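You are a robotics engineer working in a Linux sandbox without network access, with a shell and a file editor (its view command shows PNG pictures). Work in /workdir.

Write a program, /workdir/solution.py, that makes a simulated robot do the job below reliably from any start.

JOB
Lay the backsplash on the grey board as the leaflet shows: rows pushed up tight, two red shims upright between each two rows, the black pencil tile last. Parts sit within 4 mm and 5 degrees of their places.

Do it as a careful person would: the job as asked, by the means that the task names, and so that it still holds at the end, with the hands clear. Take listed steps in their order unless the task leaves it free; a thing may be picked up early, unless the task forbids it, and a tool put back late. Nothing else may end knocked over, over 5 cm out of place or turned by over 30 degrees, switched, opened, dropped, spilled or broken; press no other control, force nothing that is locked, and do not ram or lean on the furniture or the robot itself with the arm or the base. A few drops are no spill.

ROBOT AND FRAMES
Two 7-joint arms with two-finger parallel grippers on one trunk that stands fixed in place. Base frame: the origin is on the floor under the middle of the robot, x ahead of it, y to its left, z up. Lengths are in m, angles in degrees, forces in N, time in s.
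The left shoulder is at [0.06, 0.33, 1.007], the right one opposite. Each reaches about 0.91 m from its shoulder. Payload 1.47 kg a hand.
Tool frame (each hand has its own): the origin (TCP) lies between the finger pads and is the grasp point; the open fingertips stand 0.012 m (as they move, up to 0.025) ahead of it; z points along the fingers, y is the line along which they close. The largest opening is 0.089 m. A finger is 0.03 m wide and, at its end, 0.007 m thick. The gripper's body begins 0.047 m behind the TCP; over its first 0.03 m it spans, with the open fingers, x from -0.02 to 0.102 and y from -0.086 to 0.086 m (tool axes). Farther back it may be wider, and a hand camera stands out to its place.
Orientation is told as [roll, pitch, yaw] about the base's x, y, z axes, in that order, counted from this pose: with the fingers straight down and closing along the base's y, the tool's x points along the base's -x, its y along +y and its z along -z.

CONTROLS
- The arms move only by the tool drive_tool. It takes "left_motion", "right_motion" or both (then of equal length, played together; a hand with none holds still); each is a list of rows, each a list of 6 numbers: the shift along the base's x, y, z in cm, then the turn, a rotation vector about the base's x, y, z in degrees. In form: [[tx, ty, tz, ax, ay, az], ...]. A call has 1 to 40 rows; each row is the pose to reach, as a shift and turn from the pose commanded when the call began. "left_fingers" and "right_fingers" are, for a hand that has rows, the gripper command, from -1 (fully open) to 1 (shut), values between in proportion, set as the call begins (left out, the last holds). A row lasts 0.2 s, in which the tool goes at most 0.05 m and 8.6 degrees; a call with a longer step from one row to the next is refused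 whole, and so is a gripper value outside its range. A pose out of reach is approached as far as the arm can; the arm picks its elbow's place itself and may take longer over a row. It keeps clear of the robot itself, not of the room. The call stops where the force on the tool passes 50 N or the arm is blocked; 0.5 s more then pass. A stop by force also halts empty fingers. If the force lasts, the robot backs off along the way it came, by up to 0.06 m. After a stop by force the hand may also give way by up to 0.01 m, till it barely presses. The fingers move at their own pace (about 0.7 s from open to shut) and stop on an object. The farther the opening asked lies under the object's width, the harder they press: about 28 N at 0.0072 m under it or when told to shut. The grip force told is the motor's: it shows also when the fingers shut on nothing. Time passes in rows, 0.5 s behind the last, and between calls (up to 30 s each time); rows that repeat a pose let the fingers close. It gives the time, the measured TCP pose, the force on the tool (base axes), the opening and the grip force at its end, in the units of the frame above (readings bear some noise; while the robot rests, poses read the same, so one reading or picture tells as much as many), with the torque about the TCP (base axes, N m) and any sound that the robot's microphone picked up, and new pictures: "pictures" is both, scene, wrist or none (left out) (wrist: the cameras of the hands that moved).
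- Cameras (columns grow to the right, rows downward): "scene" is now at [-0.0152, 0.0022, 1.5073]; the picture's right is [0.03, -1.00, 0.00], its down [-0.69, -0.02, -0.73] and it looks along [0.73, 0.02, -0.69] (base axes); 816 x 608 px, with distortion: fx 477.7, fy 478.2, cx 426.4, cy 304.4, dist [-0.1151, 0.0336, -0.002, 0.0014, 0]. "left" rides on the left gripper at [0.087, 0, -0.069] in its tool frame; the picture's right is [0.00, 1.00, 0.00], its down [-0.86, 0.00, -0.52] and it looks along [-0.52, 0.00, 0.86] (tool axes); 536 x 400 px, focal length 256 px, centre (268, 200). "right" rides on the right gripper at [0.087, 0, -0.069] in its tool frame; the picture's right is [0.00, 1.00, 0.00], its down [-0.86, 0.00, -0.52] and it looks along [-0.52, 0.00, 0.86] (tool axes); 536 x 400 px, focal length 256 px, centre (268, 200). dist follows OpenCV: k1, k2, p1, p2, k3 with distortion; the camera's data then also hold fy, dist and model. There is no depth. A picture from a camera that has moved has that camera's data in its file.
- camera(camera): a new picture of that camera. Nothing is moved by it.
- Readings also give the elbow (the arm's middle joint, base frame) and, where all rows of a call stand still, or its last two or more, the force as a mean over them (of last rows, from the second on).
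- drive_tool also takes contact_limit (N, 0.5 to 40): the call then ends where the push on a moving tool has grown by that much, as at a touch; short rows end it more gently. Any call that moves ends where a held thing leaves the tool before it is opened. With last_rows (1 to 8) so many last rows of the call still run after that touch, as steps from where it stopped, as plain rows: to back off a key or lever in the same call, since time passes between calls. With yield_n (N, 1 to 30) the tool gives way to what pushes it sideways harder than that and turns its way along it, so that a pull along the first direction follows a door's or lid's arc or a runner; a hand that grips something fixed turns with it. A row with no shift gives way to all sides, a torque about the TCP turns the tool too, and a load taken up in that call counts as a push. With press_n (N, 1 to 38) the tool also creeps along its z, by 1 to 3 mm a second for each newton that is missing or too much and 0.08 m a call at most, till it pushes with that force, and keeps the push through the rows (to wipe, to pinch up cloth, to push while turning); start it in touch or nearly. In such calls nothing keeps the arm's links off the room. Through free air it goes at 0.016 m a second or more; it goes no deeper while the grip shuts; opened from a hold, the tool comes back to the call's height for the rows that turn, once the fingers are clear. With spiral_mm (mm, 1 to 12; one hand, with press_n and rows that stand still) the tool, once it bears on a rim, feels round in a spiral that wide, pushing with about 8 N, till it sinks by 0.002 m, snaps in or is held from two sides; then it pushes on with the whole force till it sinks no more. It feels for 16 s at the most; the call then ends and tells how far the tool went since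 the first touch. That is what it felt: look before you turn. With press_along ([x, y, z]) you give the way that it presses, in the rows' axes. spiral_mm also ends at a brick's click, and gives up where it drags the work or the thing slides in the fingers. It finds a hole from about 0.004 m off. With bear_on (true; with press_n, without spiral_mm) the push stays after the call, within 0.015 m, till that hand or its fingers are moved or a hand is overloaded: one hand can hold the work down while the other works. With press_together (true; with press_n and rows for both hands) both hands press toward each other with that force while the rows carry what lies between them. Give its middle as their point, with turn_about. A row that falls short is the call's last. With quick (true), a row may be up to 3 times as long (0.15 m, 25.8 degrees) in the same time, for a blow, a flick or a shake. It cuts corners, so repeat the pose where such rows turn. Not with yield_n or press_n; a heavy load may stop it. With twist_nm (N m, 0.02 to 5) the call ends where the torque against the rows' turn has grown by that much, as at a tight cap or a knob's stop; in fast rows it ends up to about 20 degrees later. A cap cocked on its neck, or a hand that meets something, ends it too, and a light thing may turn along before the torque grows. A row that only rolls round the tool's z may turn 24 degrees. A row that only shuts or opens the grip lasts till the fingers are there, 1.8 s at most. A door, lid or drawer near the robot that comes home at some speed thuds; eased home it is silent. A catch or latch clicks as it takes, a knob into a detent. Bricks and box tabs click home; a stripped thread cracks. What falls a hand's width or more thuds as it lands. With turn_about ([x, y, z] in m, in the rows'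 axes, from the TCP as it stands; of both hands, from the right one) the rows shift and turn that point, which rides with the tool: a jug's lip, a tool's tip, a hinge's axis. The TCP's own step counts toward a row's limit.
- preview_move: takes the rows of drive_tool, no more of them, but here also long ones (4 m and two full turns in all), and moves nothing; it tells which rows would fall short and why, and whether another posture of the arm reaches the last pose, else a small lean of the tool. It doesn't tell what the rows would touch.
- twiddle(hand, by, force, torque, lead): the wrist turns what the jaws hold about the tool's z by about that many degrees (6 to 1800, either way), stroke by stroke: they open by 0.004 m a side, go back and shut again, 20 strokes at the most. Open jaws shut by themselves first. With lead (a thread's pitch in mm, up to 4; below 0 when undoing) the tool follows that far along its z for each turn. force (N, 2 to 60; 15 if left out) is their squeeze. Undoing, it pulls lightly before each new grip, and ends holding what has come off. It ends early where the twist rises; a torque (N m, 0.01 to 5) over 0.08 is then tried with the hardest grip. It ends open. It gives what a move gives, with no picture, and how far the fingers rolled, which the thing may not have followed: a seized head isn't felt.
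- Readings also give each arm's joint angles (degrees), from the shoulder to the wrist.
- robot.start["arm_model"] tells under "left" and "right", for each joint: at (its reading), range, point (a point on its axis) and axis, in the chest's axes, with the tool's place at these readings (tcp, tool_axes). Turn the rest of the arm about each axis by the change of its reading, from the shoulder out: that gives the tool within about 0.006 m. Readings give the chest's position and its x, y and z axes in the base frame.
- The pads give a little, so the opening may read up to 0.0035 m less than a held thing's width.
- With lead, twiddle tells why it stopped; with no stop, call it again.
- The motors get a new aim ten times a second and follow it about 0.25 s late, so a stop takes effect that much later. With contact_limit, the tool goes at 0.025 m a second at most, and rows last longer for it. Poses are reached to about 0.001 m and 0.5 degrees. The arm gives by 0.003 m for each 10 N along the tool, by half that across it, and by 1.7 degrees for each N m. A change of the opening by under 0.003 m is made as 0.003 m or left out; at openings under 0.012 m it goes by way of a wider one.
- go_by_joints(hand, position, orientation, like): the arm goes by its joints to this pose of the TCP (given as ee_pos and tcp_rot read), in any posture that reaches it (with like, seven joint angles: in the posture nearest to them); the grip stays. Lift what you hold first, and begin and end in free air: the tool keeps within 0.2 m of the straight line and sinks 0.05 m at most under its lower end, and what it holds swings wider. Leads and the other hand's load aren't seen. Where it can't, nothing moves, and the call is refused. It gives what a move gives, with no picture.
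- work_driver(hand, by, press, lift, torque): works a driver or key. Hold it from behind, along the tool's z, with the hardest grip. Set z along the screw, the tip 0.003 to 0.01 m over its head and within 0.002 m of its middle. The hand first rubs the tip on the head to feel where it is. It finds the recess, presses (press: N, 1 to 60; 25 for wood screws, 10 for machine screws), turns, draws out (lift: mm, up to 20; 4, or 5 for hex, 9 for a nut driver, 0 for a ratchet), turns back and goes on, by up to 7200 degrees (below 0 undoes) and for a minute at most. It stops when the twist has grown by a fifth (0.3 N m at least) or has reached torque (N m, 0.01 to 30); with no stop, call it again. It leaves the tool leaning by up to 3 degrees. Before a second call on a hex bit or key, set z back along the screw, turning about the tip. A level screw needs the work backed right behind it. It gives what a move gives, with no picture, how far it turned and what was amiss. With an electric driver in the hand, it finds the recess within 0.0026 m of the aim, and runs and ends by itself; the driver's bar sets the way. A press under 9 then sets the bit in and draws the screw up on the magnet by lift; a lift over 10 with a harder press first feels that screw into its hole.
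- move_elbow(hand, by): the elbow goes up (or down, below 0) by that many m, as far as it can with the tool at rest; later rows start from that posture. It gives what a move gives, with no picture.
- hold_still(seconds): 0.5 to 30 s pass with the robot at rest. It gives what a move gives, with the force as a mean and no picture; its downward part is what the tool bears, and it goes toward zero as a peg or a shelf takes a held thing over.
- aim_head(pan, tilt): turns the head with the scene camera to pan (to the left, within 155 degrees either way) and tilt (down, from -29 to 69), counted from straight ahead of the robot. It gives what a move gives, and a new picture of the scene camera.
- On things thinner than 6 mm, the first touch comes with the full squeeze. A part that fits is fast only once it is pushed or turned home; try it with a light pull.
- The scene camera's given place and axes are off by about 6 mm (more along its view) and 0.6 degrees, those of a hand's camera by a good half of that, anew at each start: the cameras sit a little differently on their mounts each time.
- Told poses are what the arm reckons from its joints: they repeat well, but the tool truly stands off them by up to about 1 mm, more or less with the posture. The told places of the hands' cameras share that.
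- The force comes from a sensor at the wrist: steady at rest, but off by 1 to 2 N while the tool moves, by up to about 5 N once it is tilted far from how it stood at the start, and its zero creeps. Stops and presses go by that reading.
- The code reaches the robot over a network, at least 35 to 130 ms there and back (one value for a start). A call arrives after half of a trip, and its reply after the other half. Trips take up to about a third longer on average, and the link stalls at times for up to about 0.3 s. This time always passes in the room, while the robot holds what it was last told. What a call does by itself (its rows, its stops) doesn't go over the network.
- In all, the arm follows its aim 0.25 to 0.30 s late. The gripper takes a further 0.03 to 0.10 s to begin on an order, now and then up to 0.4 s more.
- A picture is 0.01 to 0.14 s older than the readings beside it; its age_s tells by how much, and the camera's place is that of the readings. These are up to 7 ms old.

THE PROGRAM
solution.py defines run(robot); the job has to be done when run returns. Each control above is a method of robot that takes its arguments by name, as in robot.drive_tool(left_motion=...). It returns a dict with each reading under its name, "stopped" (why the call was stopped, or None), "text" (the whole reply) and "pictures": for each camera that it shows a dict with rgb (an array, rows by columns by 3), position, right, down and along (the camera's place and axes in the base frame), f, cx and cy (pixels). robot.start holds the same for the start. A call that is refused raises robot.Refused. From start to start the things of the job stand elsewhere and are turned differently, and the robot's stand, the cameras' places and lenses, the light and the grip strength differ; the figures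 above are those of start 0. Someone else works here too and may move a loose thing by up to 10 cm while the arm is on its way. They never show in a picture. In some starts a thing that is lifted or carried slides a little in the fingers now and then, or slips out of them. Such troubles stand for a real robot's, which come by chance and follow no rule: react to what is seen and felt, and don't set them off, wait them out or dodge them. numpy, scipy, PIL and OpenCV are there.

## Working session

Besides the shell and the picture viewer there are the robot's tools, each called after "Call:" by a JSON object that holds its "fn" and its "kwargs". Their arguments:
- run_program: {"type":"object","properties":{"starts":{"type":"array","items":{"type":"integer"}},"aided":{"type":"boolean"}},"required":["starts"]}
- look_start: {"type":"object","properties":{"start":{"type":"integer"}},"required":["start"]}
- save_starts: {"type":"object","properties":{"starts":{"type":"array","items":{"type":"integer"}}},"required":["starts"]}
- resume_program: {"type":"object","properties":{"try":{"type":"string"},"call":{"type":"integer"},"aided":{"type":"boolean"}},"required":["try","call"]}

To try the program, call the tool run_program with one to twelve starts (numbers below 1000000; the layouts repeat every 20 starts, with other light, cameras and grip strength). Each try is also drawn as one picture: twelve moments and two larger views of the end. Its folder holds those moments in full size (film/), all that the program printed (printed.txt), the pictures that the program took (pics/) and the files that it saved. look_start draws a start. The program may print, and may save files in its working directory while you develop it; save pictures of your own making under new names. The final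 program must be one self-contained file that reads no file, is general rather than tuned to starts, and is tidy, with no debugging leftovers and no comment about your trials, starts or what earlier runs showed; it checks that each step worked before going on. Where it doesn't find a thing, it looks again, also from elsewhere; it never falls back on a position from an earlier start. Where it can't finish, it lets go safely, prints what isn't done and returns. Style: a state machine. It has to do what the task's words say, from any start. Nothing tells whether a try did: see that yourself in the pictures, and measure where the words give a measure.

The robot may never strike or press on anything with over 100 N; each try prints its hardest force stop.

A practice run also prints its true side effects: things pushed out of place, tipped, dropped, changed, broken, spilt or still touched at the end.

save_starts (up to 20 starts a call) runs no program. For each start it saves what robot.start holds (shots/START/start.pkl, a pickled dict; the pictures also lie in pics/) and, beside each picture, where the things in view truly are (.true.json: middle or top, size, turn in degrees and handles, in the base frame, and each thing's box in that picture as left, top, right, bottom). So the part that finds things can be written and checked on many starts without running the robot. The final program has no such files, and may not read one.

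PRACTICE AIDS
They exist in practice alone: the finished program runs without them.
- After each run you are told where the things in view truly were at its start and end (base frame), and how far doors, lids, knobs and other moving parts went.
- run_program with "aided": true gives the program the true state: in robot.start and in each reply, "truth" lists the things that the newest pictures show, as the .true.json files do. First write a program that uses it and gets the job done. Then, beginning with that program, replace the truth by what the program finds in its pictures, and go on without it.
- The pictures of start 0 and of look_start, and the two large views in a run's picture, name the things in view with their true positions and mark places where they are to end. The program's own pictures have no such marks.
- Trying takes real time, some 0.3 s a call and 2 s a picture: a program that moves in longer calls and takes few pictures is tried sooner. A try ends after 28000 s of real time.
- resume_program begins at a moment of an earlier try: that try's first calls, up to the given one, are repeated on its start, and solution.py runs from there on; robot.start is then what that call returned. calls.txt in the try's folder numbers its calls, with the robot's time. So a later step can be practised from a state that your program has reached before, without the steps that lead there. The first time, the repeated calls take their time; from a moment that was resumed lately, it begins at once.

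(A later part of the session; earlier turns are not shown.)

```bash
cd /workdir && cat src/e_job.py
```

```text
# -------------------------------------------------------------------------------------------------------- job

CARRY_HEIGHT = 0.052          # of a carried part's underside above the board, which clears the standing shims
TILTS = (0, 10, 20, 28)
HEAD_POSES = ((0, 55), (15, 48), (-15, 48), (0, 64))
GRIP_OFFSETS = (0, -0.01, 0.01, -0.02, 0.02, -0.028, 0.028)
SHIM_GRIP_OFFSETS = (0, -0.006, 0.006)
SHIM_NUDGES = [(0.00075 * step, 0) for step in (0, 2, -2, 1, -1, 3, -3, 4, -4)]
GROOVE_NUDGES = sorted(np.arange(-0.003, 0.0031, 0.0004), key=abs)
TILE_NUDGES = ((0, 0), (0.003, 0), (0, 0.003), (0, -0.003), (0.003, 0.005), (0.003, -0.005))
CORRECT_FROM = np.array([0.0028, 0.0021, 3.0])          # errors along u, along v and in yaw
STRICTER_BY_ROW = np.array([0.0, 0.0002, 0.0])          # later rows, pushed up tight, use up more of the tolerance
CORRECTIONS_ALLOWED, SEARCHES_ALLOWED, SETBACKS_ALLOWED, STEPS_ALLOWED = 3, 3, 30, 900

Grip = namedtuple("Grip", "cost arm tips pose room")


class State(Enum):
    FIND_BOARD = auto()
    SIGHT_BOARD = auto()
    CALIBRATE = auto()
    SURVEY = auto()
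    READ_RACK = auto()
    SEEK = auto()
    CHOOSE = auto()
    APPROACH = auto()
    FREE = auto()
    GRIP = auto()
    CARRY = auto()
    SET_DOWN = auto()
    INSPECT = auto()
    SHIFT = auto()
    CENTRE = auto()
    PUSH = auto()
    CHECK = auto()
    PARK = auto()
    STAND_UP = auto()
    TURN_OVER = auto()
    RECOVER = auto()
    FINISH = auto()
    DONE = auto()


class Job:
    """The state machine: each state has a method of its name, which returns the next state."""

    def __init__(self, robot):
        self.robot = robot
        self.arms = [Arm(robot, "left"), Arm(robot, "right")]
        self.head_poses = cycle(HEAD_POSES)
        self.head_mount = self.head_grey = self.head_sighting = None
        self.bench = None
        self.arm = self.part = self.plan = self.held = None
        self.slot = None                      # where the part in work is to go; None if it is to be parked
        self.disturbed = False                # whether something may have struck the laid parts
        self.searches = self.setbacks = self.steps = 0

    def run(self):
        state = State.FIND_BOARD
        while state is not State.DONE:
            self.steps += 1
            try:
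                state = getattr(self, state.name.lower())()
            except (Setback, self.robot.Refused) as setback:
                print(f"Setback in {state.name}: {setback}")
                self.setbacks += 1
                if state is State.FINISH:
                    return
                state = State.RECOVER if self.setbacks < SETBACKS_ALLOWED + 4 else State.FINISH

    # -- getting to know the bench

    def turn_head(self):
        pan, tilt = next(self.head_poses)
        return self.robot.aim_head(pan=pan, tilt=tilt)["pictures"]["scene"]

    def head_look(self):
        for arm in self.arms:
            arm.rest()
        return View(self.robot.camera(camera="scene")["pictures"]["scene"], self.head_mount, self.head_grey)

    def find_board(self):
        for arm in self.arms:
            arm.home()
        base = Frame(np.zeros(3), np.eye(3))
        for _ in HEAD_POSES:
            view = View(self.turn_head())
            view.grey = view.mean_logs(lattice(np.arange(0.35, 0.75, 0.01), np.arange(-0.45, 0.45, 0.01), BOARD_HEIGHT))
            for found in search(view, BOARD, base, (0.3, 0.8), (-0.35, 0.35), BOARD_HEIGHT - BOARD.size[2], cell=0.004):
                board = Frame(found.origin, spin(wrap(found.yaw, 90)))
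                board.origin = board.outward((-BOARD.size[0] / 2, 0, BOARD.size[2] / 2))
                screws = self.screws_in(view, board, 0.012)
                if len(screws) >= 4:
                    self.bench, self.head_sighting = Bench(board), (view, screws)
                    self.head_grey = self.grey_card(view)
                    return State.SIGHT_BOARD
        print("The board was not found.")
        return State.FINISH

    @staticmethod
    def screws_in(view, board, radius):
        """The board's screws that a view shows within a radius of their places, each with its point and pixel."""
        found = [(screw, find_screw(view, board.outward(screw), radius)) for screw in SCREWS]
        return [(screw, point, view.project(point)) for screw, point in found if point is not None]

    def grey_card(self, view):
        face = lattice(np.linspace(0.03, 0.25, 12), np.linspace(-0.11, 0.11, 12))
        return view.mean_logs(self.bench.board.outward(face))

    def sight_board(self):
        """The head camera may be some centimetres out, so a hand camera corrects the board's place."""
        board = self.bench.board
        self.take(self.arms[0])
        view = self.arm.glide(pose_at(board.outward((0.11, 0.0, 0.19)), board.yaw, 20), opening=0.0, look=True)
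        offsets = [point - board.outward(screw) for screw, point, _ in self.screws_in(view, board, 0.06)]
        if len(offsets) < 4:
            raise Setback("the hand camera does not see the board's screws")
        self.bench.board = Frame(board.origin + np.median(offsets, 0), board.axes)
        return State.CALIBRATE

    def calibrate(self):
        """Feel the board's height, then fit its place and the three cameras' mounts to the screws seen."""
        board, heights, sightings = self.bench.board, [], [(2, *self.head_sighting)]
        for index, arm in enumerate(self.arms):
            self.take(arm)
            for u, v, h, heading, tilt in ((0.11, 0.0, 0.19, 0, 20), (0.13, 0.0, 0.18, -90, 15),
                                           (0.13, 0.06, 0.09, -90, 0), (0.07, 0.09, 0.08, 0, 0)):
                pose = pose_at(board.outward((u, v * arm.sign, h)), board.yaw + heading * arm.sign, tilt)
                view = arm.glide(pose, opening=0.0, look=True)
                sightings.append((index, view, self.screws_in(view, board, 0.028)))
                if arm.grey is None:
                    arm.grey = self.grey_card(view)
            arm.glide(at_height(arm.pose, board.origin[2] + hang(0, 0) + 0.012))
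            if not arm.feel(raised(arm.pose, -0.03), limit=3.5):
                raise Setback("the board was not felt")
            heights.append(arm.tool.origin[2] - hang(0, 0))

        def board_of(values):
            origin = np.append(board.origin[:2] + values[:2], np.mean(heights))
            return Frame(origin, spin(board.yaw + np.degrees(values[2])))

        def misses(values):
            mounts, placed, result = values[3:].reshape(3, 6), board_of(values), []
            for index, view, screws in sightings:
                view.remount(mounts[index])
                result += [view.project(placed.outward(screw)) - pixel for screw, _, pixel in screws]
            return np.concatenate(result)

        doubt = np.concatenate([[1, 1, 1], np.tile([0.004] * 3 + [0.007] * 3, 2), [0.007] * 3 + [0.011] * 3])
        values = np.zeros(len(doubt))
        for softness in (5.0, 0.4):
            values = least_squares(lambda x: np.append(misses(x), 0.3 * x / doubt), values,
                                   loss="soft_l1", f_scale=softness, x_scale=0.001).x
        if len(misses(values)) < 40 or np.median(abs(misses(values))) > 0.7:
            raise Setback("the cameras do not agree on the board")
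        self.bench.board = board_of(values)
        self.arms[0].mount, self.arms[1].mount, self.head_mount = values[3:].reshape(3, 6)
        return State.SURVEY

    def survey(self):
        """Find the tiles on the table and the shims in their racks with the head camera."""
        view, bench = self.head_look(), self.bench
        bench.loose = []
        guesses = [part for kind in TILES
                   for part in search(view, kind, bench.board, SPAN_U, SPAN_V, bench.table, bench.parts)]
        for guess in sorted(guesses, key=lambda part: -part.match):
            taken = any(other.distance(guess.origin) < 0 or guess.distance(other.origin) < 0 for other in bench.parts)
            if guess.kind in bench.missing() and guess.match > 0.45 and not taken:
                part = refine([view], guess, reach=0.005)
                if part.match > 0.7 and not bench.over_board(part.origin):
                    bench.loose.append(part)
        for sign in (-1, 1):
            shims = []
            for point in red_patches(view, bench.board, (0.26, 0.34), sorted((sign * 0.2, sign * 0.45)),
                                     bench.table + 0.033):
                shim = Part(point, spin(bench.board.yaw + 90), SHIM).resting_on(bench.table + RACK_FLOOR)
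                shims.append(self.fit_upper_edges([view], shim, 0.005))
            shims = [shim for shim in shims if shim.match > 0.6]
            if len(shims) == 3:
                u, v, _ = bench.board.inward(np.mean([shim.origin for shim in shims], 0))
                bench.racks.setdefault(sign, bench.block(u, v, *RACK))
            bench.loose += shims
        return State.CHOOSE

    def fit_upper_edges(self, views, shim, reach):
        """Fit a shim that stands along the rows by as much of it as rises well above a rack."""
        return refine(views, shim, UNTURNED, reach, max(shim.top - SHIM.depth, self.bench.table + RACK[2] + 0.003))

    # -- searching for a lost part

    def read_rack(self):
        """Find the shims in a rack anew, for one that falls there may knock the others along the groove."""
        bench, rack = self.bench, self.bench.rack_beside(self.part.origin)
        views, fits = self.look_around(rack.origin, 0.10), []
        for (kind, turn), v in product(((SHIM, 90), (EDGEWISE_SHIM, 0)), np.arange(-0.072, 0.073, 0.006)):
            guess = Part(rack.outward((0, v, 0)), spin(rack.yaw + turn), kind).resting_on(bench.table + RACK_FLOOR)
            fits.append(self.fit_upper_edges(views, guess, 0.005) if views else replace(guess, match=0.0))
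        bench.loose = [part for part in bench.loose if not bench.in_groove(part) or rack.distance(part.origin) > 0]
        for shim in sorted(fits, key=lambda shim: -shim.match):
            apart = all(other.distance(shim.origin) > shim.half[:2].max() - 0.004
                        for other in bench.loose if bench.in_groove(other))
            if shim.match > (0.62 if shim.kind is SHIM else 0.72) and apart and SHIM in bench.missing():
                bench.admit(shim)
        return State.CHOOSE

    def seek(self):
        """Search for a part that is unaccounted for: follow up each sign of its colour with a close look."""
        bench, sought = self.bench, self.bench.missing()
        sought += [kind for kind in UPTURNED if any(other.size == kind.size for other in sought)]
        for view in self.overviews():
            for colour in dict.fromkeys(kind.colour for kind in sought):
                kinds = [kind for kind in sought if kind.colour == colour]
                for point in self.signs(view, kinds)[:2]:
                    part = self.examine(point, kinds)
                    if part:
                        bench.admit(part)
                        return State.CHOOSE
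        self.searches += 1
        self.turn_head()
        return State.SURVEY

    def overviews(self):
        """The head camera's picture, then those of the hands from above either side and above the board."""
        yield self.head_look()
        board = self.bench.board
        for arm, v in zip(self.arms * 2, (0.38, -0.38, 0.05)):
            self.take(arm)
            yield arm.glide(pose_at(board.outward((0.18, v, 0.18)), board.yaw, 28), opening=WIDEST, look=True)

    def signs(self, view, kinds):
        """Points where a view shows something like one of some kinds, the likeliest first."""
        bench = self.bench
        if SHIM in kinds:
            return red_patches(view, bench.board, (SPAN_U[0], 0.44), SPAN_V, bench.board.origin[2], bench.parts)
        guesses = [part for kind in kinds
                   for part in search(view, kind, bench.board, SPAN_U, SPAN_V, bench.table + 0.008, bench.parts)]
        return [guess.origin for guess in sorted(guesses, key=lambda part: -part.match)]

    def look_around(self, point, h):
        """Views of a point from up to three sides, at a height above the board; none if fewer than two are in reach."""
        board, options = self.bench.board, []
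        u, v, _ = board.inward(point)
        for arm, tilt in product(sorted(self.arms, key=lambda arm: np.linalg.norm(arm.shoulder - point)), (28, 0)):
            poses = [pose_at(board.outward((u + du - 0.0015 * tilt, v + dv, h)), board.yaw, tilt)
                     for du, dv in ((0.027, 0), (-0.053, 0.085), (-0.053, -0.085))]
            options.append((arm, [pose for pose in poses if self.strain(arm, pose) < np.inf]))
        arm, poses = max(options, key=lambda option: len(option[1]))
        if len(poses) < 2:
            return []
        self.take(arm)
        return [arm.glide(pose, opening=WIDEST, look=True) for pose in poses]

    def examine(self, point, kinds):
        """Look closely at a point; gives the new part of one of some kinds that lies there, or None."""
        bench, views = self.bench, self.look_around(point, 0.16 if PENCIL in kinds else 0.10)
        if not views:
            return None
        part = self.shim_in(views, point) if SHIM in kinds else self.tile_in(views, point, kinds)
        if not part or any(other.kind.colour == part.kind.colour and other.distance(part.origin) < 0.003
                           and abs(other.origin[2] - part.origin[2]) < 0.004 for other in bench.parts):
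            return None
        if part.kind is not SHIM:
            level = refine(views, part.resting_on(bench.floor(part.origin)), reach=0.004)
            return level if level.match > part.match - 0.15 else part
        return part

    def tile_in(self, views, point, kinds):
        """The tile near a point, which may lie tilted or on top of others."""
        bench = self.bench
        spans = [(middle - 0.04, middle + 0.04) for middle in bench.board.inward(point)[:2]]
        guesses = [guess for kind, lift in product(kinds, (0.0, 0.011, 0.022))
                   for guess in search(views[0], kind, bench.board, *spans, bench.table + lift, bench.parts)[:2]]
        part = best_match(refine(views, refine(views, guess, ANY_WAY, 0.01), ANY_WAY, 0.004) for guess in guesses)
        return part if part and part.match > 0.5 else None

    def shim_in(self, views, point):
        """The shim near a point, on its legs, on its head or fallen."""
        bench, masks = self.bench, red_masks(views, point, self.bench.parts)
        if min(map(cv2.countNonZero, masks)) < 30:
            return None
        middle, agreement = triangulate(views, masks, point), partial(overlap, views, masks)
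        guess = bench.standing_shim(middle)
        shim = fit_standing(views, guess, guess.top - 0.017)
        if shim.match < 0.85:
            shim = fit_fallen(views, masks, middle)
        shim = max((shim, replace(shim, axes=shim.axes * (-1, 1, -1))), key=agreement)
< truncated lines 288-552 >
...(self.bench.target(slot, slot.slack).origin + CARRY_HEIGHT * UP)
        (u, v, _), far = board.inward(self.arm.pose[:3]), board.inward(above[:3])[0]
        if slot.kind is PENCIL:
            v = np.sign(v) * max(abs(v), PENCIL.size[0] / 2 + BOARD.size[1] / 2 + BATTEN_WIDTH)
        corner = pose_at(board.outward((far, v, 0)), *above[3:])
        self.bring(*([corner] if slot.kind is PENCIL or slot.row and far > u + 0.03 else []), above)
        return State.SET_DOWN

    def set_down(self):
        """Lower the part between its neighbours until it rests on the board, and let go of it."""
        slot = self.slot
        target = self.bench.target(slot, slot.slack)
        pose = self.thread_pencil(target.origin) if slot.kind is PENCIL else self.enter(target.origin)
        if not self.arm.feel(raised(pose, 0.002), raised(pose, -0.008)):
            raise Setback(f"the {slot.kind.name} did not come to rest")
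        self.let_go()
        self.bench.place(slot, target)
        return State.INSPECT

    def enter(self, origin):
        """Bring a tile or a shim to just above the board, shifting it a little wherever it meets a neighbour.

        A touch lower than the battens' tops is the board itself, met early by a part that has slid in the fingers.
        """
        arm, slot, axes = self.arm, self.slot, self.bench.board.axes
        low, high = self.bench.lane(slot)
        entry, pose = (self.pose_for(origin + axes[:, 1] * (np.clip(slot.v, low + margin, high - margin) - slot.v))
                       for margin in np.minimum((0.004, 0.0008), (high - low) / 2))
        arm.glide(at_height(entry, arm.pose[2]))
        for nudge in SHIM_NUDGES if slot.kind is SHIM else TILE_NUDGES:
            start = raised(shifted(entry, axes[:, :2] @ nudge), 0.003)
            arm.glide(at_height(arm.pose, start[2] + 0.016), raised(start, 0.016))
            if arm.feel(start, step=0.0015):
                if arm.pose[2] > entry[2] + BATTEN_HEIGHT - 0.0015:
                    continue
                start = at_height(start, arm.pose[2] + 0.0015)
                arm.creep(start)
            if not np.allclose(entry, pose) and arm.feel(start + pose - entry):
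                return raised(arm.pose + (entry - pose) * 0.3, -0.003)
            return raised(start + pose - entry, -0.003)
        raise Setback(f"the {slot.kind.name} does not go into its place")

    def thread_pencil(self, origin):
        """The pencil tile just fits: dip one end, feel for the board and the batten with it, then level the tile."""
        arm, way, lever = self.arm, self.bench.board.axes[:, 1] * -self.arm.sign, PENCIL.size[0] / 2
        dip, sag = 5.0, 0.0

        def dipped(pitch, shift, height):
            rise = np.sin(np.radians(pitch)) * lever
            return self.pose_for(origin + way * shift + (rise + height) * UP, sag - pitch)

        for start in (-0.012, -0.035):
            arm.glide(at_height(arm.pose, dipped(dip, start, 0.025)[2]), dipped(dip, start, 0.025))
            if not arm.feel(dipped(dip, start, -0.02), step=0.0015):
                raise Setback("the pencil tile did not find the board")
            height = arm.pose[2] - dipped(dip, start, 0.0)[2]
            arm.creep(dipped(dip, start, height + 0.003))
            if arm.feel(dipped(dip, start + 0.035, height + 0.003), limit=2.5):
                shift = (arm.pose - dipped(dip, 0.0, 0.0))[:3] @ way - 0.0006
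                sag = np.degrees(height / lever)
                arm.creep(dipped(dip + sag, shift, 0.003))
                arm.feel(dipped(0, shift, 0.003), step=0.001)
                return dipped(0, shift, 0.0)
        raise Setback("the pencil tile did not find the batten")

    def inspect(self):
        """Rise from the part and see where it has come to lie."""
        arm, slot = self.arm, self.slot
        view = arm.glide(raised(arm.pose, 0.012), raised(arm.pose, 0.045 if slot.kind is SHIM else 0.06), look=True)
        if slot.kind is SHIM:
            views = [view, self.hover(self.facing(slot.part), 0.056, look=True)]
            seen = fit_standing(views, slot.part, self.bench.board.origin[2] + 0.014)
        else:
            seen = refine([view], slot.part)
        if seen.match < 0.55:
            slot.fill(None)
            raise Setback(f"the {slot} is not where it was put")
        slot.part = seen
        return State.CHOOSE

    def shift(self):
        """Draw a laid tile to its place."""
        bench, slot = self.bench, self.slot
        shift = -bench.board.axes[:, :2] @ bench.residue(slot)[:2]
        self.drag(slot.part, shift)
        bench.place(slot, replace(slot.part, origin=slot.part.origin + shift))
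        return State.INSPECT

    def centre(self):
        """Bring a standing shim to its place along the joint by closing the fingers loosely on its edges."""
        bench, slot = self.bench, self.slot
        shim, goal = bench.target(slot, 0, bench.error(slot)[1]), bench.target(slot)
        self.take(min(self.arms, key=lambda arm: np.linalg.norm(arm.shoulder - shim.origin)))
        arm, start = self.arm, self.facing(shim)
        self.hover(start, 0.04)
        if arm.feel(start, step=0.003):
            raise Setback(f"the fingers met the {slot}")
        arm.set_fingers(SHIM.size[0] + 0.001)
        arm.feel(*[shifted(start, goal.origin - shim.origin)] * 2, limit=12.0)
        arm.set_fingers(0.04)
        bench.place(slot, goal)
        return State.INSPECT

    # -- pushing a row up tight

    def pusher(self, slot):
        """The arm, its pose at the touch with the part in its place, and the opening for the push."""
        board, poses = self.bench.board, []
        opening = min(slot.kind.size[0] - 0.024, 0.07)
        for tilt in TILTS:
            sine, cosine = np.sin(np.radians(tilt)), np.cos(np.radians(tilt))
            lead = FINGER_WIDTH / 2 * cosine + (0.0055 / cosine - fingertip(opening)) * sine
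            u = slot.u + slot.kind.size[1] / 2 + lead + slot.slack + 0.005
            poses.append(pose_at(board.outward((u, slot.v, 0.003 + hang(opening, tilt))), board.yaw, tilt))
        arm, start = self.easiest(poses, self.arms)
        return arm, shifted(start, -board.axes[:, 0] * (slot.slack + 0.005)), opening

    def push(self):
        """Push a part toward the near batten with the edges of both fingers, which also squares it."""
        bench, slot = self.bench, self.slot
        way, aim, (u, v, yaw) = bench.board.axes[:, 0], bench.aim(slot), bench.error(slot)
        arm, pose, opening = self.pusher(slot)
        self.take(arm)
        for margin in (0.005, 0.018, 0.031):
            start = shifted(pose, way * (max(u, 0) + margin + 0.0007 * abs(yaw)))
            self.hover(start, opening)
            arm.glide(raised(start, slot.kind.size[2] + 0.008))
            if not arm.feel(start, step=0.003, limit=4.0):
                break
        else:
            raise Setback(f"the fingers met something behind the {slot}")
        force = 5.0 + 2 * slot.corrections
        if slot.backed and not aim:
            arm.feel(*[shifted(pose, -0.001 * force * way)] * 2, step=0.0007, limit=force)
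        else:
            arm.feel(*[shifted(pose, aim * way)] * 3, step=0.0007, limit=force)
        slot.fill(bench.target(slot, max((arm.tool.origin - pose[:3]) @ way, 0), v), aim)
        if slot.kind is PENCIL:
            bench.line_up()
        arm.glide(start, raised(start, CARRY_HEIGHT))
        return State.CHOOSE

    def check(self):
        """Measure all that is laid, in two pictures from above; the first one shows the faces of the shims."""
        bench, board = self.bench, self.bench.board
        poses = [pose_at(board.outward((u, 0.0, 0.13)), board.yaw, tilt) for u, tilt in ((0.15, 0), (0.01, 15))]
        self.take(self.arm if self.strain(self.arm, *poses) < 3 else self.easiest(poses[:1], self.arms)[0])
        views = [self.arm.glide(pose, opening=0.0, look=True) for pose in poses]
        for slot in bench.slots:
            if slot.part:
                if slot.kind is SHIM:
                    guess = bench.target(slot, 0, bench.error(slot)[1])
                    seen = fit_standing(views[:1], guess, board.origin[2] + 0.013)
                else:
                    seen = refine(views, slot.part, reach=0.008 if self.disturbed else 0.004)
                slot.part, slot.checked = seen if seen.match > 0.45 else None, True
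        self.disturbed = False
        return State.CHOOSE

    # -- putting right a part that has strayed

    def park(self):
        """Put the held part down on a free spot of the table; a shim that is on its side or head is let topple."""
        arm, kind, bench = self.arm, self.held.kind, self.bench
        upend, unsteady = kind in TO_UPEND, kind not in (*TILES, *TO_UPEND, SHIM)
        outward = bench.board.yaw + 90 * arm.sign * upend
        heading = outward if not upend or kind is FLAT_SHIM and self.held.axes[0, 0] > 0 else outward - 180 * arm.sign
        self.slot = None
        for spot in bench.free_spots(kind, outward, arm.sign, (0.28, 0.46) if upend else (0.22, 0.57)):
            pose = self.pose_for(spot.origin, 30.0 * unsteady, heading)
            if self.strain(arm, pose, self.pinching(spot) if upend else pose) < np.inf:
                break
        else:
            raise Setback(f"there is no free spot for the {kind.name}")
        self.bring(raised(pose, CARRY_HEIGHT + BOARD.size[2]))
        self.put_down(pose)
        self.let_go()
        arm.glide(raised(arm.pose, 0.04))
        if not unsteady:
            bench.loose.append(spot)
        self.part = spot
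        if kind is FLAT_SHIM:
            return State.CHOOSE if bench.vacancy(spot.origin) is None else State.STAND_UP
        return State.TURN_OVER if upend else State.CHOOSE

    def put_down(self, pose):
        """Lower the held part from above a pose until it touches."""
        self.arm.glide(raised(pose, 0.025))
        if not self.arm.feel(raised(pose, -0.015), step=0.0015):
            raise Setback(f"the {self.held.kind.name} did not come to rest")

    @staticmethod
    def pinching(part):
        """The pose in which the fingers' corners hold a flat part by one end, the hand leaning to that side."""
        axes = part.axes @ frame_of(pose_at(UP, 180, -25)).axes
        end = part.outward((0.0035 - part.half[0], 0, part.half[2] - part.kind.depth))
        return pose_of(Frame(end - axes @ (FINGER_WIDTH / 2, 0, fingertip(part.kind.size[1])), axes))

    def pinch(self):
        """Take the parked part by one end; a quarter turn of the hand then has it upright."""
        pose, opening = self.pinching(self.part), self.part.kind.size[1] + 0.012
        self.hover(pose, opening)
        self.close_on(self.part, pose, opening)

    def swing_up(self, pose):
        """Lift the pinched part and bend the wrist back, so that the part hangs upright above a pose."""
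        above = raised(pose, 0.1)
        self.arm.glide(at_height(self.arm.pose, above[2] + 0.04))
        self.arm.go(above, WRIST_BACK)
        self.assure_hold()

    def leave_upright(self):
        arm, self.held = self.arm, None
        arm.set_fingers(arm.opening + 0.02)
        arm.glide(raised(arm.pose, 0.1))
        arm.rest()

    def stand_up(self):
        """Swing a flat shim upright and feel it into a rack's narrow groove; it is then searched for anew."""
        arm, board = self.arm, self.bench.board
        place = Frame(self.bench.vacancy(self.part.origin), board.axes)
        arm.rest()
        view = self.hover(pose_at(place.outward((-0.044, 0, 0.03)), board.yaw, 28), WIDEST, look=True)
        shim = self.bench.standing_shim(find_groove(view, place))
        self.pinch()
        seated = self.pose_for(shim.origin, 90, board.yaw)
        self.swing_up(seated)
        for nudge in GROOVE_NUDGES:
            above = raised(shifted(seated, board.axes[:, 0] * nudge), RACK[2] - RACK_FLOOR + 0.004)
            arm.glide(at_height(arm.pose, max(arm.pose[2], above[2])), above)
            arm.feel(above, at_height(above, seated[2] + 0.001), limit=2.5)
            if arm.pose[2] < seated[2] + 0.005:
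                self.leave_upright()
                return State.CHOOSE
        raise Setback("the shim does not go into the rack")

    def turn_over(self):
        """Stand an upturned tile on its end and push it over onto its back; it is then searched for anew."""
        arm, kind, heading = self.arm, self.part.kind, self.bench.board.yaw
        arm.rest()
        self.pinch()
        for spot in self.bench.free_spots(kind, heading, arm.sign, (0.22, 0.47)):
            foot = spot.outward(spot.half * (1, 0, -1))
            pose = self.pose_for(foot + spot.half[0] * UP, 90, heading)
            beyond = pose_at(foot + spot.axes @ (0.032, 0, kind.size[0] - 0.008 + hang(0, 0)), heading)
            if self.strain(arm, pose, beyond) < np.inf:
                break
        else:
            raise Setback(f"there is no room to turn the {kind.name}")
        self.swing_up(pose)
        self.put_down(pose)
        self.leave_upright()
        self.hover(beyond, 0.0)
        arm.glide(beyond)
        arm.feel(shifted(beyond, -0.04 * spot.axes[:, 0]), step=0.003, limit=4.0)
        return State.CHOOSE

    # -- trouble and the end

    def recover(self):
        """Put down what the hand still holds and draw back; the part in work has to be found anew."""
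        arm, bench = self.arm, self.bench
        if self.held and arm.holds(self.held.kind.size[1]):
            if self.slot:
                self.take(arm)
                return State.PARK
            arm.feel(at_height(arm.pose, bench.table), step=0.003)
        self.held = None
        if arm:
            if arm.reading("gripper_force") > 5:
                arm.set_fingers(arm.opening + 0.005)
            arm.glide(at_height(arm.pose, max(arm.pose[2], 0.85)))
        if self.head_mount is None:
            return State.FIND_BOARD if self.setbacks < len(HEAD_POSES) else State.FINISH
        bench.loose = [part for part in bench.loose if part is not self.part]
        self.disturbed, self.searches = any(slot.part for slot in bench.slots), 0
        was_shim = self.part and self.part.kind.colour == "red" and bench.rack_beside(self.part.origin)
        return State.READ_RACK if was_shim else State.CHOOSE

    def finish(self):
        """Tell what isn't done, going by the last measurements, and take the hands away."""
        faults = ["the board is empty"]
        if self.bench:
            faults = [f"the {slot} is missing" for slot in self.bench.slots if not slot.part]
            faults += [f"the {slot} is off its place" for slot in self.bench.slots
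                       if slot.part and not self.bench.in_place(slot)]
        print("Not done: " + "; ".join(faults) + "." if faults else "The backsplash is laid.")
        for arm in self.arms:
            arm.rest()
        return State.DONE


def run(robot):
    Job(robot).run()
```

```bash
cd /workdir && sed -n 286,555p src/e_job.py
```

```text
            shim = fit_fallen(views, masks, middle)
        shim = max((shim, replace(shim, axes=shim.axes * (-1, 1, -1))), key=agreement)
        return as_it_lies(shim) if agreement(shim) > 0.45 else None

    # -- deciding what comes next

    def choose(self):
        """Clear away what has strayed and find what is missing; otherwise go on with the first unfinished row."""
        bench = self.bench
        if self.setbacks > SETBACKS_ALLOWED or self.steps > STEPS_ALLOWED:
            return State.FINISH
        strays = [part for part in bench.loose if bench.strayed(part)]
        if strays:
            self.slot, self.part = None, max(strays, key=lambda part: part.top)
            self.plan = self.best_grip(self.part, None)
            if not self.plan:
                raise Setback(f"the {self.part.kind.name} is out of reach")
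            return State.APPROACH
        if bench.missing() and self.searches < SEARCHES_ALLOWED:
            return State.SEEK
        if self.disturbed:
            return State.CHECK
        for row in bench.rows:
            state = self.correction_in(row) or self.step_in(row)
            if state:
                return state
        return State.FINISH

    def correction_in(self, row):
        """The state that corrects a part that was measured to be off its place, if there is one."""
        for slot in row:
            if slot.part and slot.corrections < CORRECTIONS_ALLOWED:
                residue = self.bench.residue(slot)
                off_u, off_v, turned = abs(residue) > CORRECT_FROM - slot.row * STRICTER_BY_ROW
                if (turned or off_u and residue[0] > 0) and self.bench.open_behind(slot):
                    state = State.PUSH
                elif off_u or off_v:
                    state = State.CENTRE if slot.kind is SHIM else State.SHIFT
                else:
                    continue
                self.slot, slot.corrections = slot, slot.corrections + 1
                return state
        return None

    def step_in(self, row):
        """Within a row: lay the tiles, narrow the gap, set the shims, push the tiles up tight, and check it all."""
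        tiles = [slot for slot in row if slot.kind is not SHIM]
        if not all(slot.part for slot in tiles):
            return self.choose_part([slot for slot in tiles if not slot.part])
        due = [slot for slot in tiles if slot.pushed_to != self.bench.aim(slot) and self.bench.open_behind(slot)]
        ends = [slot for slot in due if slot.backed]
        shims = [slot for slot in row if not slot.part]
        if shims and not ends:
            return self.choose_part(shims)
        if due:
            self.slot = min(ends or due, key=lambda slot: self.pusher(slot)[0] is not self.arm)
            return State.PUSH
        return None if all(slot.checked for slot in row) else State.CHECK

    def choose_part(self, empty):
        """Take the easiest part for one of some empty slots, those at the ends of the row first."""
        options = []
        for slot in empty:
            grips = [(self.best_grip(part, slot), part) for part in self.bench.loose if part.kind is slot.kind]
            grip, part = min((pair for pair in grips if pair[0]), key=lambda pair: pair[0].cost, default=(None, None))
            if grip:
                options.append(((not slot.at_end, grip.room < LEAST_ROOM, grip.arm is not self.arm), slot, part, grip))
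        if not options:
            print(f"No {empty[0].kind.name} is in sight and in reach.")
            return State.FINISH
        _, self.slot, self.part, self.plan = min(options, key=lambda option: option[0])
        return State.APPROACH

    def strain(self, arm, *poses):
        """How awkward some poses are for an arm; infinite if one is out of reach or the hand has no room there."""
        if not all(arm.reaches(pose) and self.bench.hand_is_clear(pose) for pose in poses):
            return np.inf
        return 0.1 * (poses[0][4] + abs(poses[0][5])) + 100 * max(0.0, max(map(arm.stretch, poses)) - EASY_STRETCH)

    def easiest(self, poses, arms):
        """The arm and the pose that go together with the least strain."""
        arm, pose = min(product(arms, poses), key=lambda option: self.strain(*option) + option[0].stretch(option[1]))
        if self.strain(arm, pose) == np.inf:
            raise Setback("a place is out of reach")
        return arm, pose

    def grips(self, part, slot):
        """Ways to take a part across its width: the frames of the fingertips, each with the room that they have."""
        farthest = max(part.half[0] - (0.02 if slot else 0.0), 0.0)
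        offsets = SHIM_GRIP_OFFSETS if part.kind is SHIM else [way for way in GRIP_OFFSETS if abs(way) <= farthest]
        for turn, offset in product(np.arange(0, 180, part.kind.turn), offsets):
            axes = part.axes @ spin(turn)
            tips = Frame(part.origin + axes @ (offset, 0, part.half[2] - part.kind.depth), axes)
            yield tips, self.bench.room(part, tips)

    def best_grip(self, part, slot):
        """The best way for either arm to take a part such that it also reaches the slot, if any, or None."""
        board, options = self.bench.board, []
        goal = self.bench.target(slot, slot.slack).origin if slot else part.origin
        for (tips, room), arm, tilt in product(self.grips(part, slot), self.arms, TILTS):
            tips = Frame(tips.origin, tips.axes @ spin(arm.handy(tips.yaw) - tips.yaw))
            poses, turned = [pose_on(tips, part.kind.size[1], tilt)], board.yaw - 90 * arm.sign
            if slot:
                poses.append(pose_at(goal + spin(turned - tips.yaw) @ (poses[0][:3] - part.origin), turned, tilt))
            cost = (self.strain(arm, *poses) + 100 * (room < LEAST_ROOM) + 500 * (AMPLE_ROOM - room)
                    + 100 * abs(tips.inward(part.origin)[0]) + 0.02 * abs(tips.yaw)
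                    + 10 * np.linalg.norm(part.origin - goal) + 20 * max(0.0, -arm.sign * board.inward(part.origin)[1]))
            if cost < np.inf:
                options.append(Grip(cost, arm, tips, poses[0], room))
        return min(options, key=lambda grip: grip.cost, default=None)

    # -- fetching a part

    def take(self, arm):
        """Give the bench to one arm."""
        for other in self.arms:
            if other is not arm or other.drift > 100:
                other.rest()
        self.arm = arm

    def hover(self, pose, opening, look=False):
        """Bring the empty hand above a pose, passing over all that stands on the bench."""
        arm, clear = self.arm, self.bench.board.origin[2] + CARRY_HEIGHT
        above = at_height(pose, max(clear + hang(0.018, pose[4]), pose[2] + 0.05))
        if arm.pose[2] < clear + hang(0.018, arm.pose[4]) - 0.004:
            arm.glide(at_height(arm.pose, clear + hang(0.018, arm.pose[4])))
        return arm.glide(above, opening=opening, look=look)

    def facing(self, shim):
        """The pose in which the fingers stand at a shim's two edges and the camera sees its face."""
        heading = self.arm.handy(shim.yaw + 90)
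        poses = [at_height(pose_at(shim.origin, heading, tilt), shim.top - SHIM.depth + hang(0.04, tilt))
                 for tilt in TILTS]
        return self.easiest(poses, [self.arm])[1]

    def approach(self):
        """Look at the chosen part from close by, for it may have been moved since it was last seen."""
        bench, arm, part = self.bench, self.plan.arm, self.part
        self.take(arm)
        if part.kind is SHIM:
            view = self.hover(self.facing(part), 0.056, look=True)
        else:
            view = self.hover(self.plan.pose, min(part.kind.size[1] + 0.03, WIDEST), look=True)
        seen = self.fit_upper_edges([view], part, 0.008) if part.kind in (SHIM, EDGEWISE_SHIM) else refine([view], part)
        if seen.match < min(0.75 * part.match, 0.7) or not seen.match:
            seen = part
            if not bench.confirmed(part):
                raise Setback(f"the {part.kind.name} is not where it was")
        bench.loose.remove(part)
        for index, other in enumerate(bench.loose):
            if other.kind in TILES and other.distance(seen.origin) < 0.1:
                near = refine([view], other, (0.003, 0.003, 0, 0, 0, 2), 0.004)
                bench.loose[index] = near if near.match > 0.85 else other
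        bench.loose.append(seen)
        self.part, self.plan = seen, self.best_grip(seen, self.slot)
        if not self.plan or self.plan.arm is not arm:
            return State.CHOOSE
        return State.GRIP if self.plan.room >= LEAST_ROOM or part.kind is SHIM else State.FREE

    def free(self):
        """Draw a part that lies too close to its neighbours to where the fingers fit beside it."""
        bench, part, options = self.bench, self.part, []
        least = min(bench.clearance(part.footprint, part).min() - 0.001, 0.003)
        nearest = min(bench.board.inward(part.origin)[0], 0.0)
        bench.loose.remove(part)
        for angle in np.arange(0, 360, 15):
            for length in np.arange(0.008, 0.065, 0.007):
                moved = replace(part, origin=part.origin + spin(part.yaw + angle)[:, 0] * length)
                if bench.clearance(moved.footprint).min() < least or bench.board.inward(moved.origin)[0] < nearest:
                    break
                room = max(room for _, room in self.grips(moved, self.slot))
                options.append((min(room, LEAST_ROOM + 0.005) - length / 20, room, moved))
        _, room, moved = max(options, key=lambda option: option[0], default=(0, 0, None))
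        if room < LEAST_ROOM or bench.stuck(part):
            bench.loose.append(part)
            return self.make_room()
        bench.drawn_from.append(part.origin)
        self.drag(part, moved.origin - part.origin)
        bench.loose.append(moved)
        self.part, self.plan = moved, self.best_grip(moved, self.slot)
        return State.APPROACH if self.plan else State.CHOOSE

    def make_room(self):
        """Clear away the nearest loose part beside one that is hemmed in; failing that, try the grip as it is."""
        footprint = self.part.footprint
        for other in sorted(self.bench.loose, key=lambda other: other.distance(footprint).min()):
            if other is not self.part and other.distance(footprint).min() < AMPLE_ROOM + 0.007:
                plan = self.best_grip(other, None)
                if plan and plan.room >= LEAST_ROOM:
                    self.slot, self.part, self.plan = None, other, plan
                    return State.APPROACH
        return State.GRIP

    def drag(self, part, shift):
        """Press the fingertips lightly on a part's top, where they have room, and draw it along."""
        opening, poses = max(part.half[1] / 2, 0.007), []
        span = opening + 2 * FINGER_THICKNESS
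        sole = lattice(np.linspace(-0.5, 0.5, 7) * FINGER_WIDTH, np.linspace(-0.5, 0.5, 5) * span)
        spots = [Frame(part.outward(part.half * (a, b, 1)), spin(self.arm.handy(wrap(part.yaw, 90) + turn)))
                 for a, b, turn in product((0, -0.5, 0.5), (0, -0.5, 0.5), (0, 90))]
        spot = max(spots, key=lambda spot: min(0.002, *(self.bench.clearance(spot.outward(sole) + way).min()
                                                        for way in (0, shift))))
        for tilt in TILTS:
            pose = pose_at(np.zeros(3), spot.yaw, tilt)
            corner = frame_of(pose).outward((-FINGER_WIDTH / 2 * (tilt > 0), 0, fingertip(opening)))
            poses.append(shifted(pose, spot.origin - corner))
        arm, pose = self.easiest(poses, self.arms)
        self.take(arm)
        self.hover(pose, opening)
        arm.glide(raised(pose, 0.015))
        if not arm.feel(raised(pose, -0.008), step=0.0015) or arm.pose[2] > pose[2] + 0.006:
            raise Setback(f"the {part.kind.name} was not felt")
        goal = shifted(arm.pose, shift * (1 + 0.001 / np.linalg.norm(shift)))
        arm.creep(arm.pose, goal, goal, step=0.0015, press_n=5, press_along=[0, 0, -1])
        arm.glide(raised(arm.pose, 0.015))

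    def grip(self):
        plan, part = self.plan, self.part
        self.bench.failed_grips.append(plan.tips)
        self.close_on(part, plan.pose, part.kind.size[1] + max(plan.room, LEAST_ROOM) - FINGER_THICKNESS)
        self.bench.failed_grips.pop()
        return State.CARRY if self.slot else State.PARK

    def close_on(self, part, pose, opening):
        """Feel the open fingers down beside a part and shut them; beside a flat shim they go right to the floor."""
        arm, normal = self.arm, part.axes[:, 2]
        rise = max(thing.top for thing in self.bench.things if thing.distance(pose[:3]) < 0.055) - part.top
        above = shifted(pose, normal * (part.kind.depth + max(rise, 0) + 0.004))
        arm.glide(at_height(above, max(arm.pose[2], above[2])), above, opening=opening)
        deepest, step = (shifted(pose, -0.005 * normal), 0.001) if part.kind is FLAT_SHIM else (pose, 0.0025)
        touched = arm.feel(deepest, deepest, step=step, limit=4.0)
        if touched and (arm.pose - pose)[:3] @ normal > 0.4 * part.kind.depth:
            raise Setback(f"the fingers met something beside the {part.kind.name}")
        arm.set_fingers(0.0)
        if not arm.holds(part.kind.size[1]):
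            raise Setback(f"the fingers missed the {part.kind.name}")
        self.held = Part(arm.tool.inward(part.origin) * (1, 0, 1), arm.tool.axes.T @ part.axes, part.kind)
        self.bench.loose.remove(part)

    # -- laying it

    def pose_for(self, origin, pitch=0.0, heading=None):
        """The pose that brings the held part's middle to a point, pitched so far, and by default along the rows."""
        heading = self.bench.board.yaw - 90 * self.arm.sign if heading is None else heading
        tilt = np.degrees(np.arctan2(self.held.axes[0, 2], -self.held.axes[2, 2])) + pitch
        pose = pose_at(np.zeros(3), heading, tilt)
        return shifted(pose, origin - frame_of(pose).outward(self.held.origin))

    def bring(self, *waypoints):
        """Lift the held part and carry it along some waypoints."""
        arm = self.arm
        z = max(waypoints[-1][2], arm.pose[2] + 0.04)
        arm.glide(*(at_height(pose, z) for pose in (arm.pose, *waypoints)))
        self.assure_hold()

    def assure_hold(self):
        if not self.arm.holds(self.held.kind.size[1]):
            raise Setback(f"the {self.held.kind.name} has left the fingers")

    def let_go(self):
        self.arm.set_fingers(0.026 if self.held.kind is SHIM else self.arm.opening + 0.0045)
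        self.held = None

    def carry(self):
        """Carry the part round the laid rows to above its slot."""
        slot, board = self.slot, self.bench.board
        above = self.pose_for(self.bench.target(slot, slot.slack).origin + CARRY_HEIGHT * UP)
        (u, v, _), far = board.inward(self.arm.pose[:3]), board.inward(above[:3])[0]
        if slot.kind is PENCIL:
            v = np.sign(v) * max(abs(v), PENCIL.size[0] / 2 + BOARD.size[1] / 2 + BATTEN_WIDTH)
```

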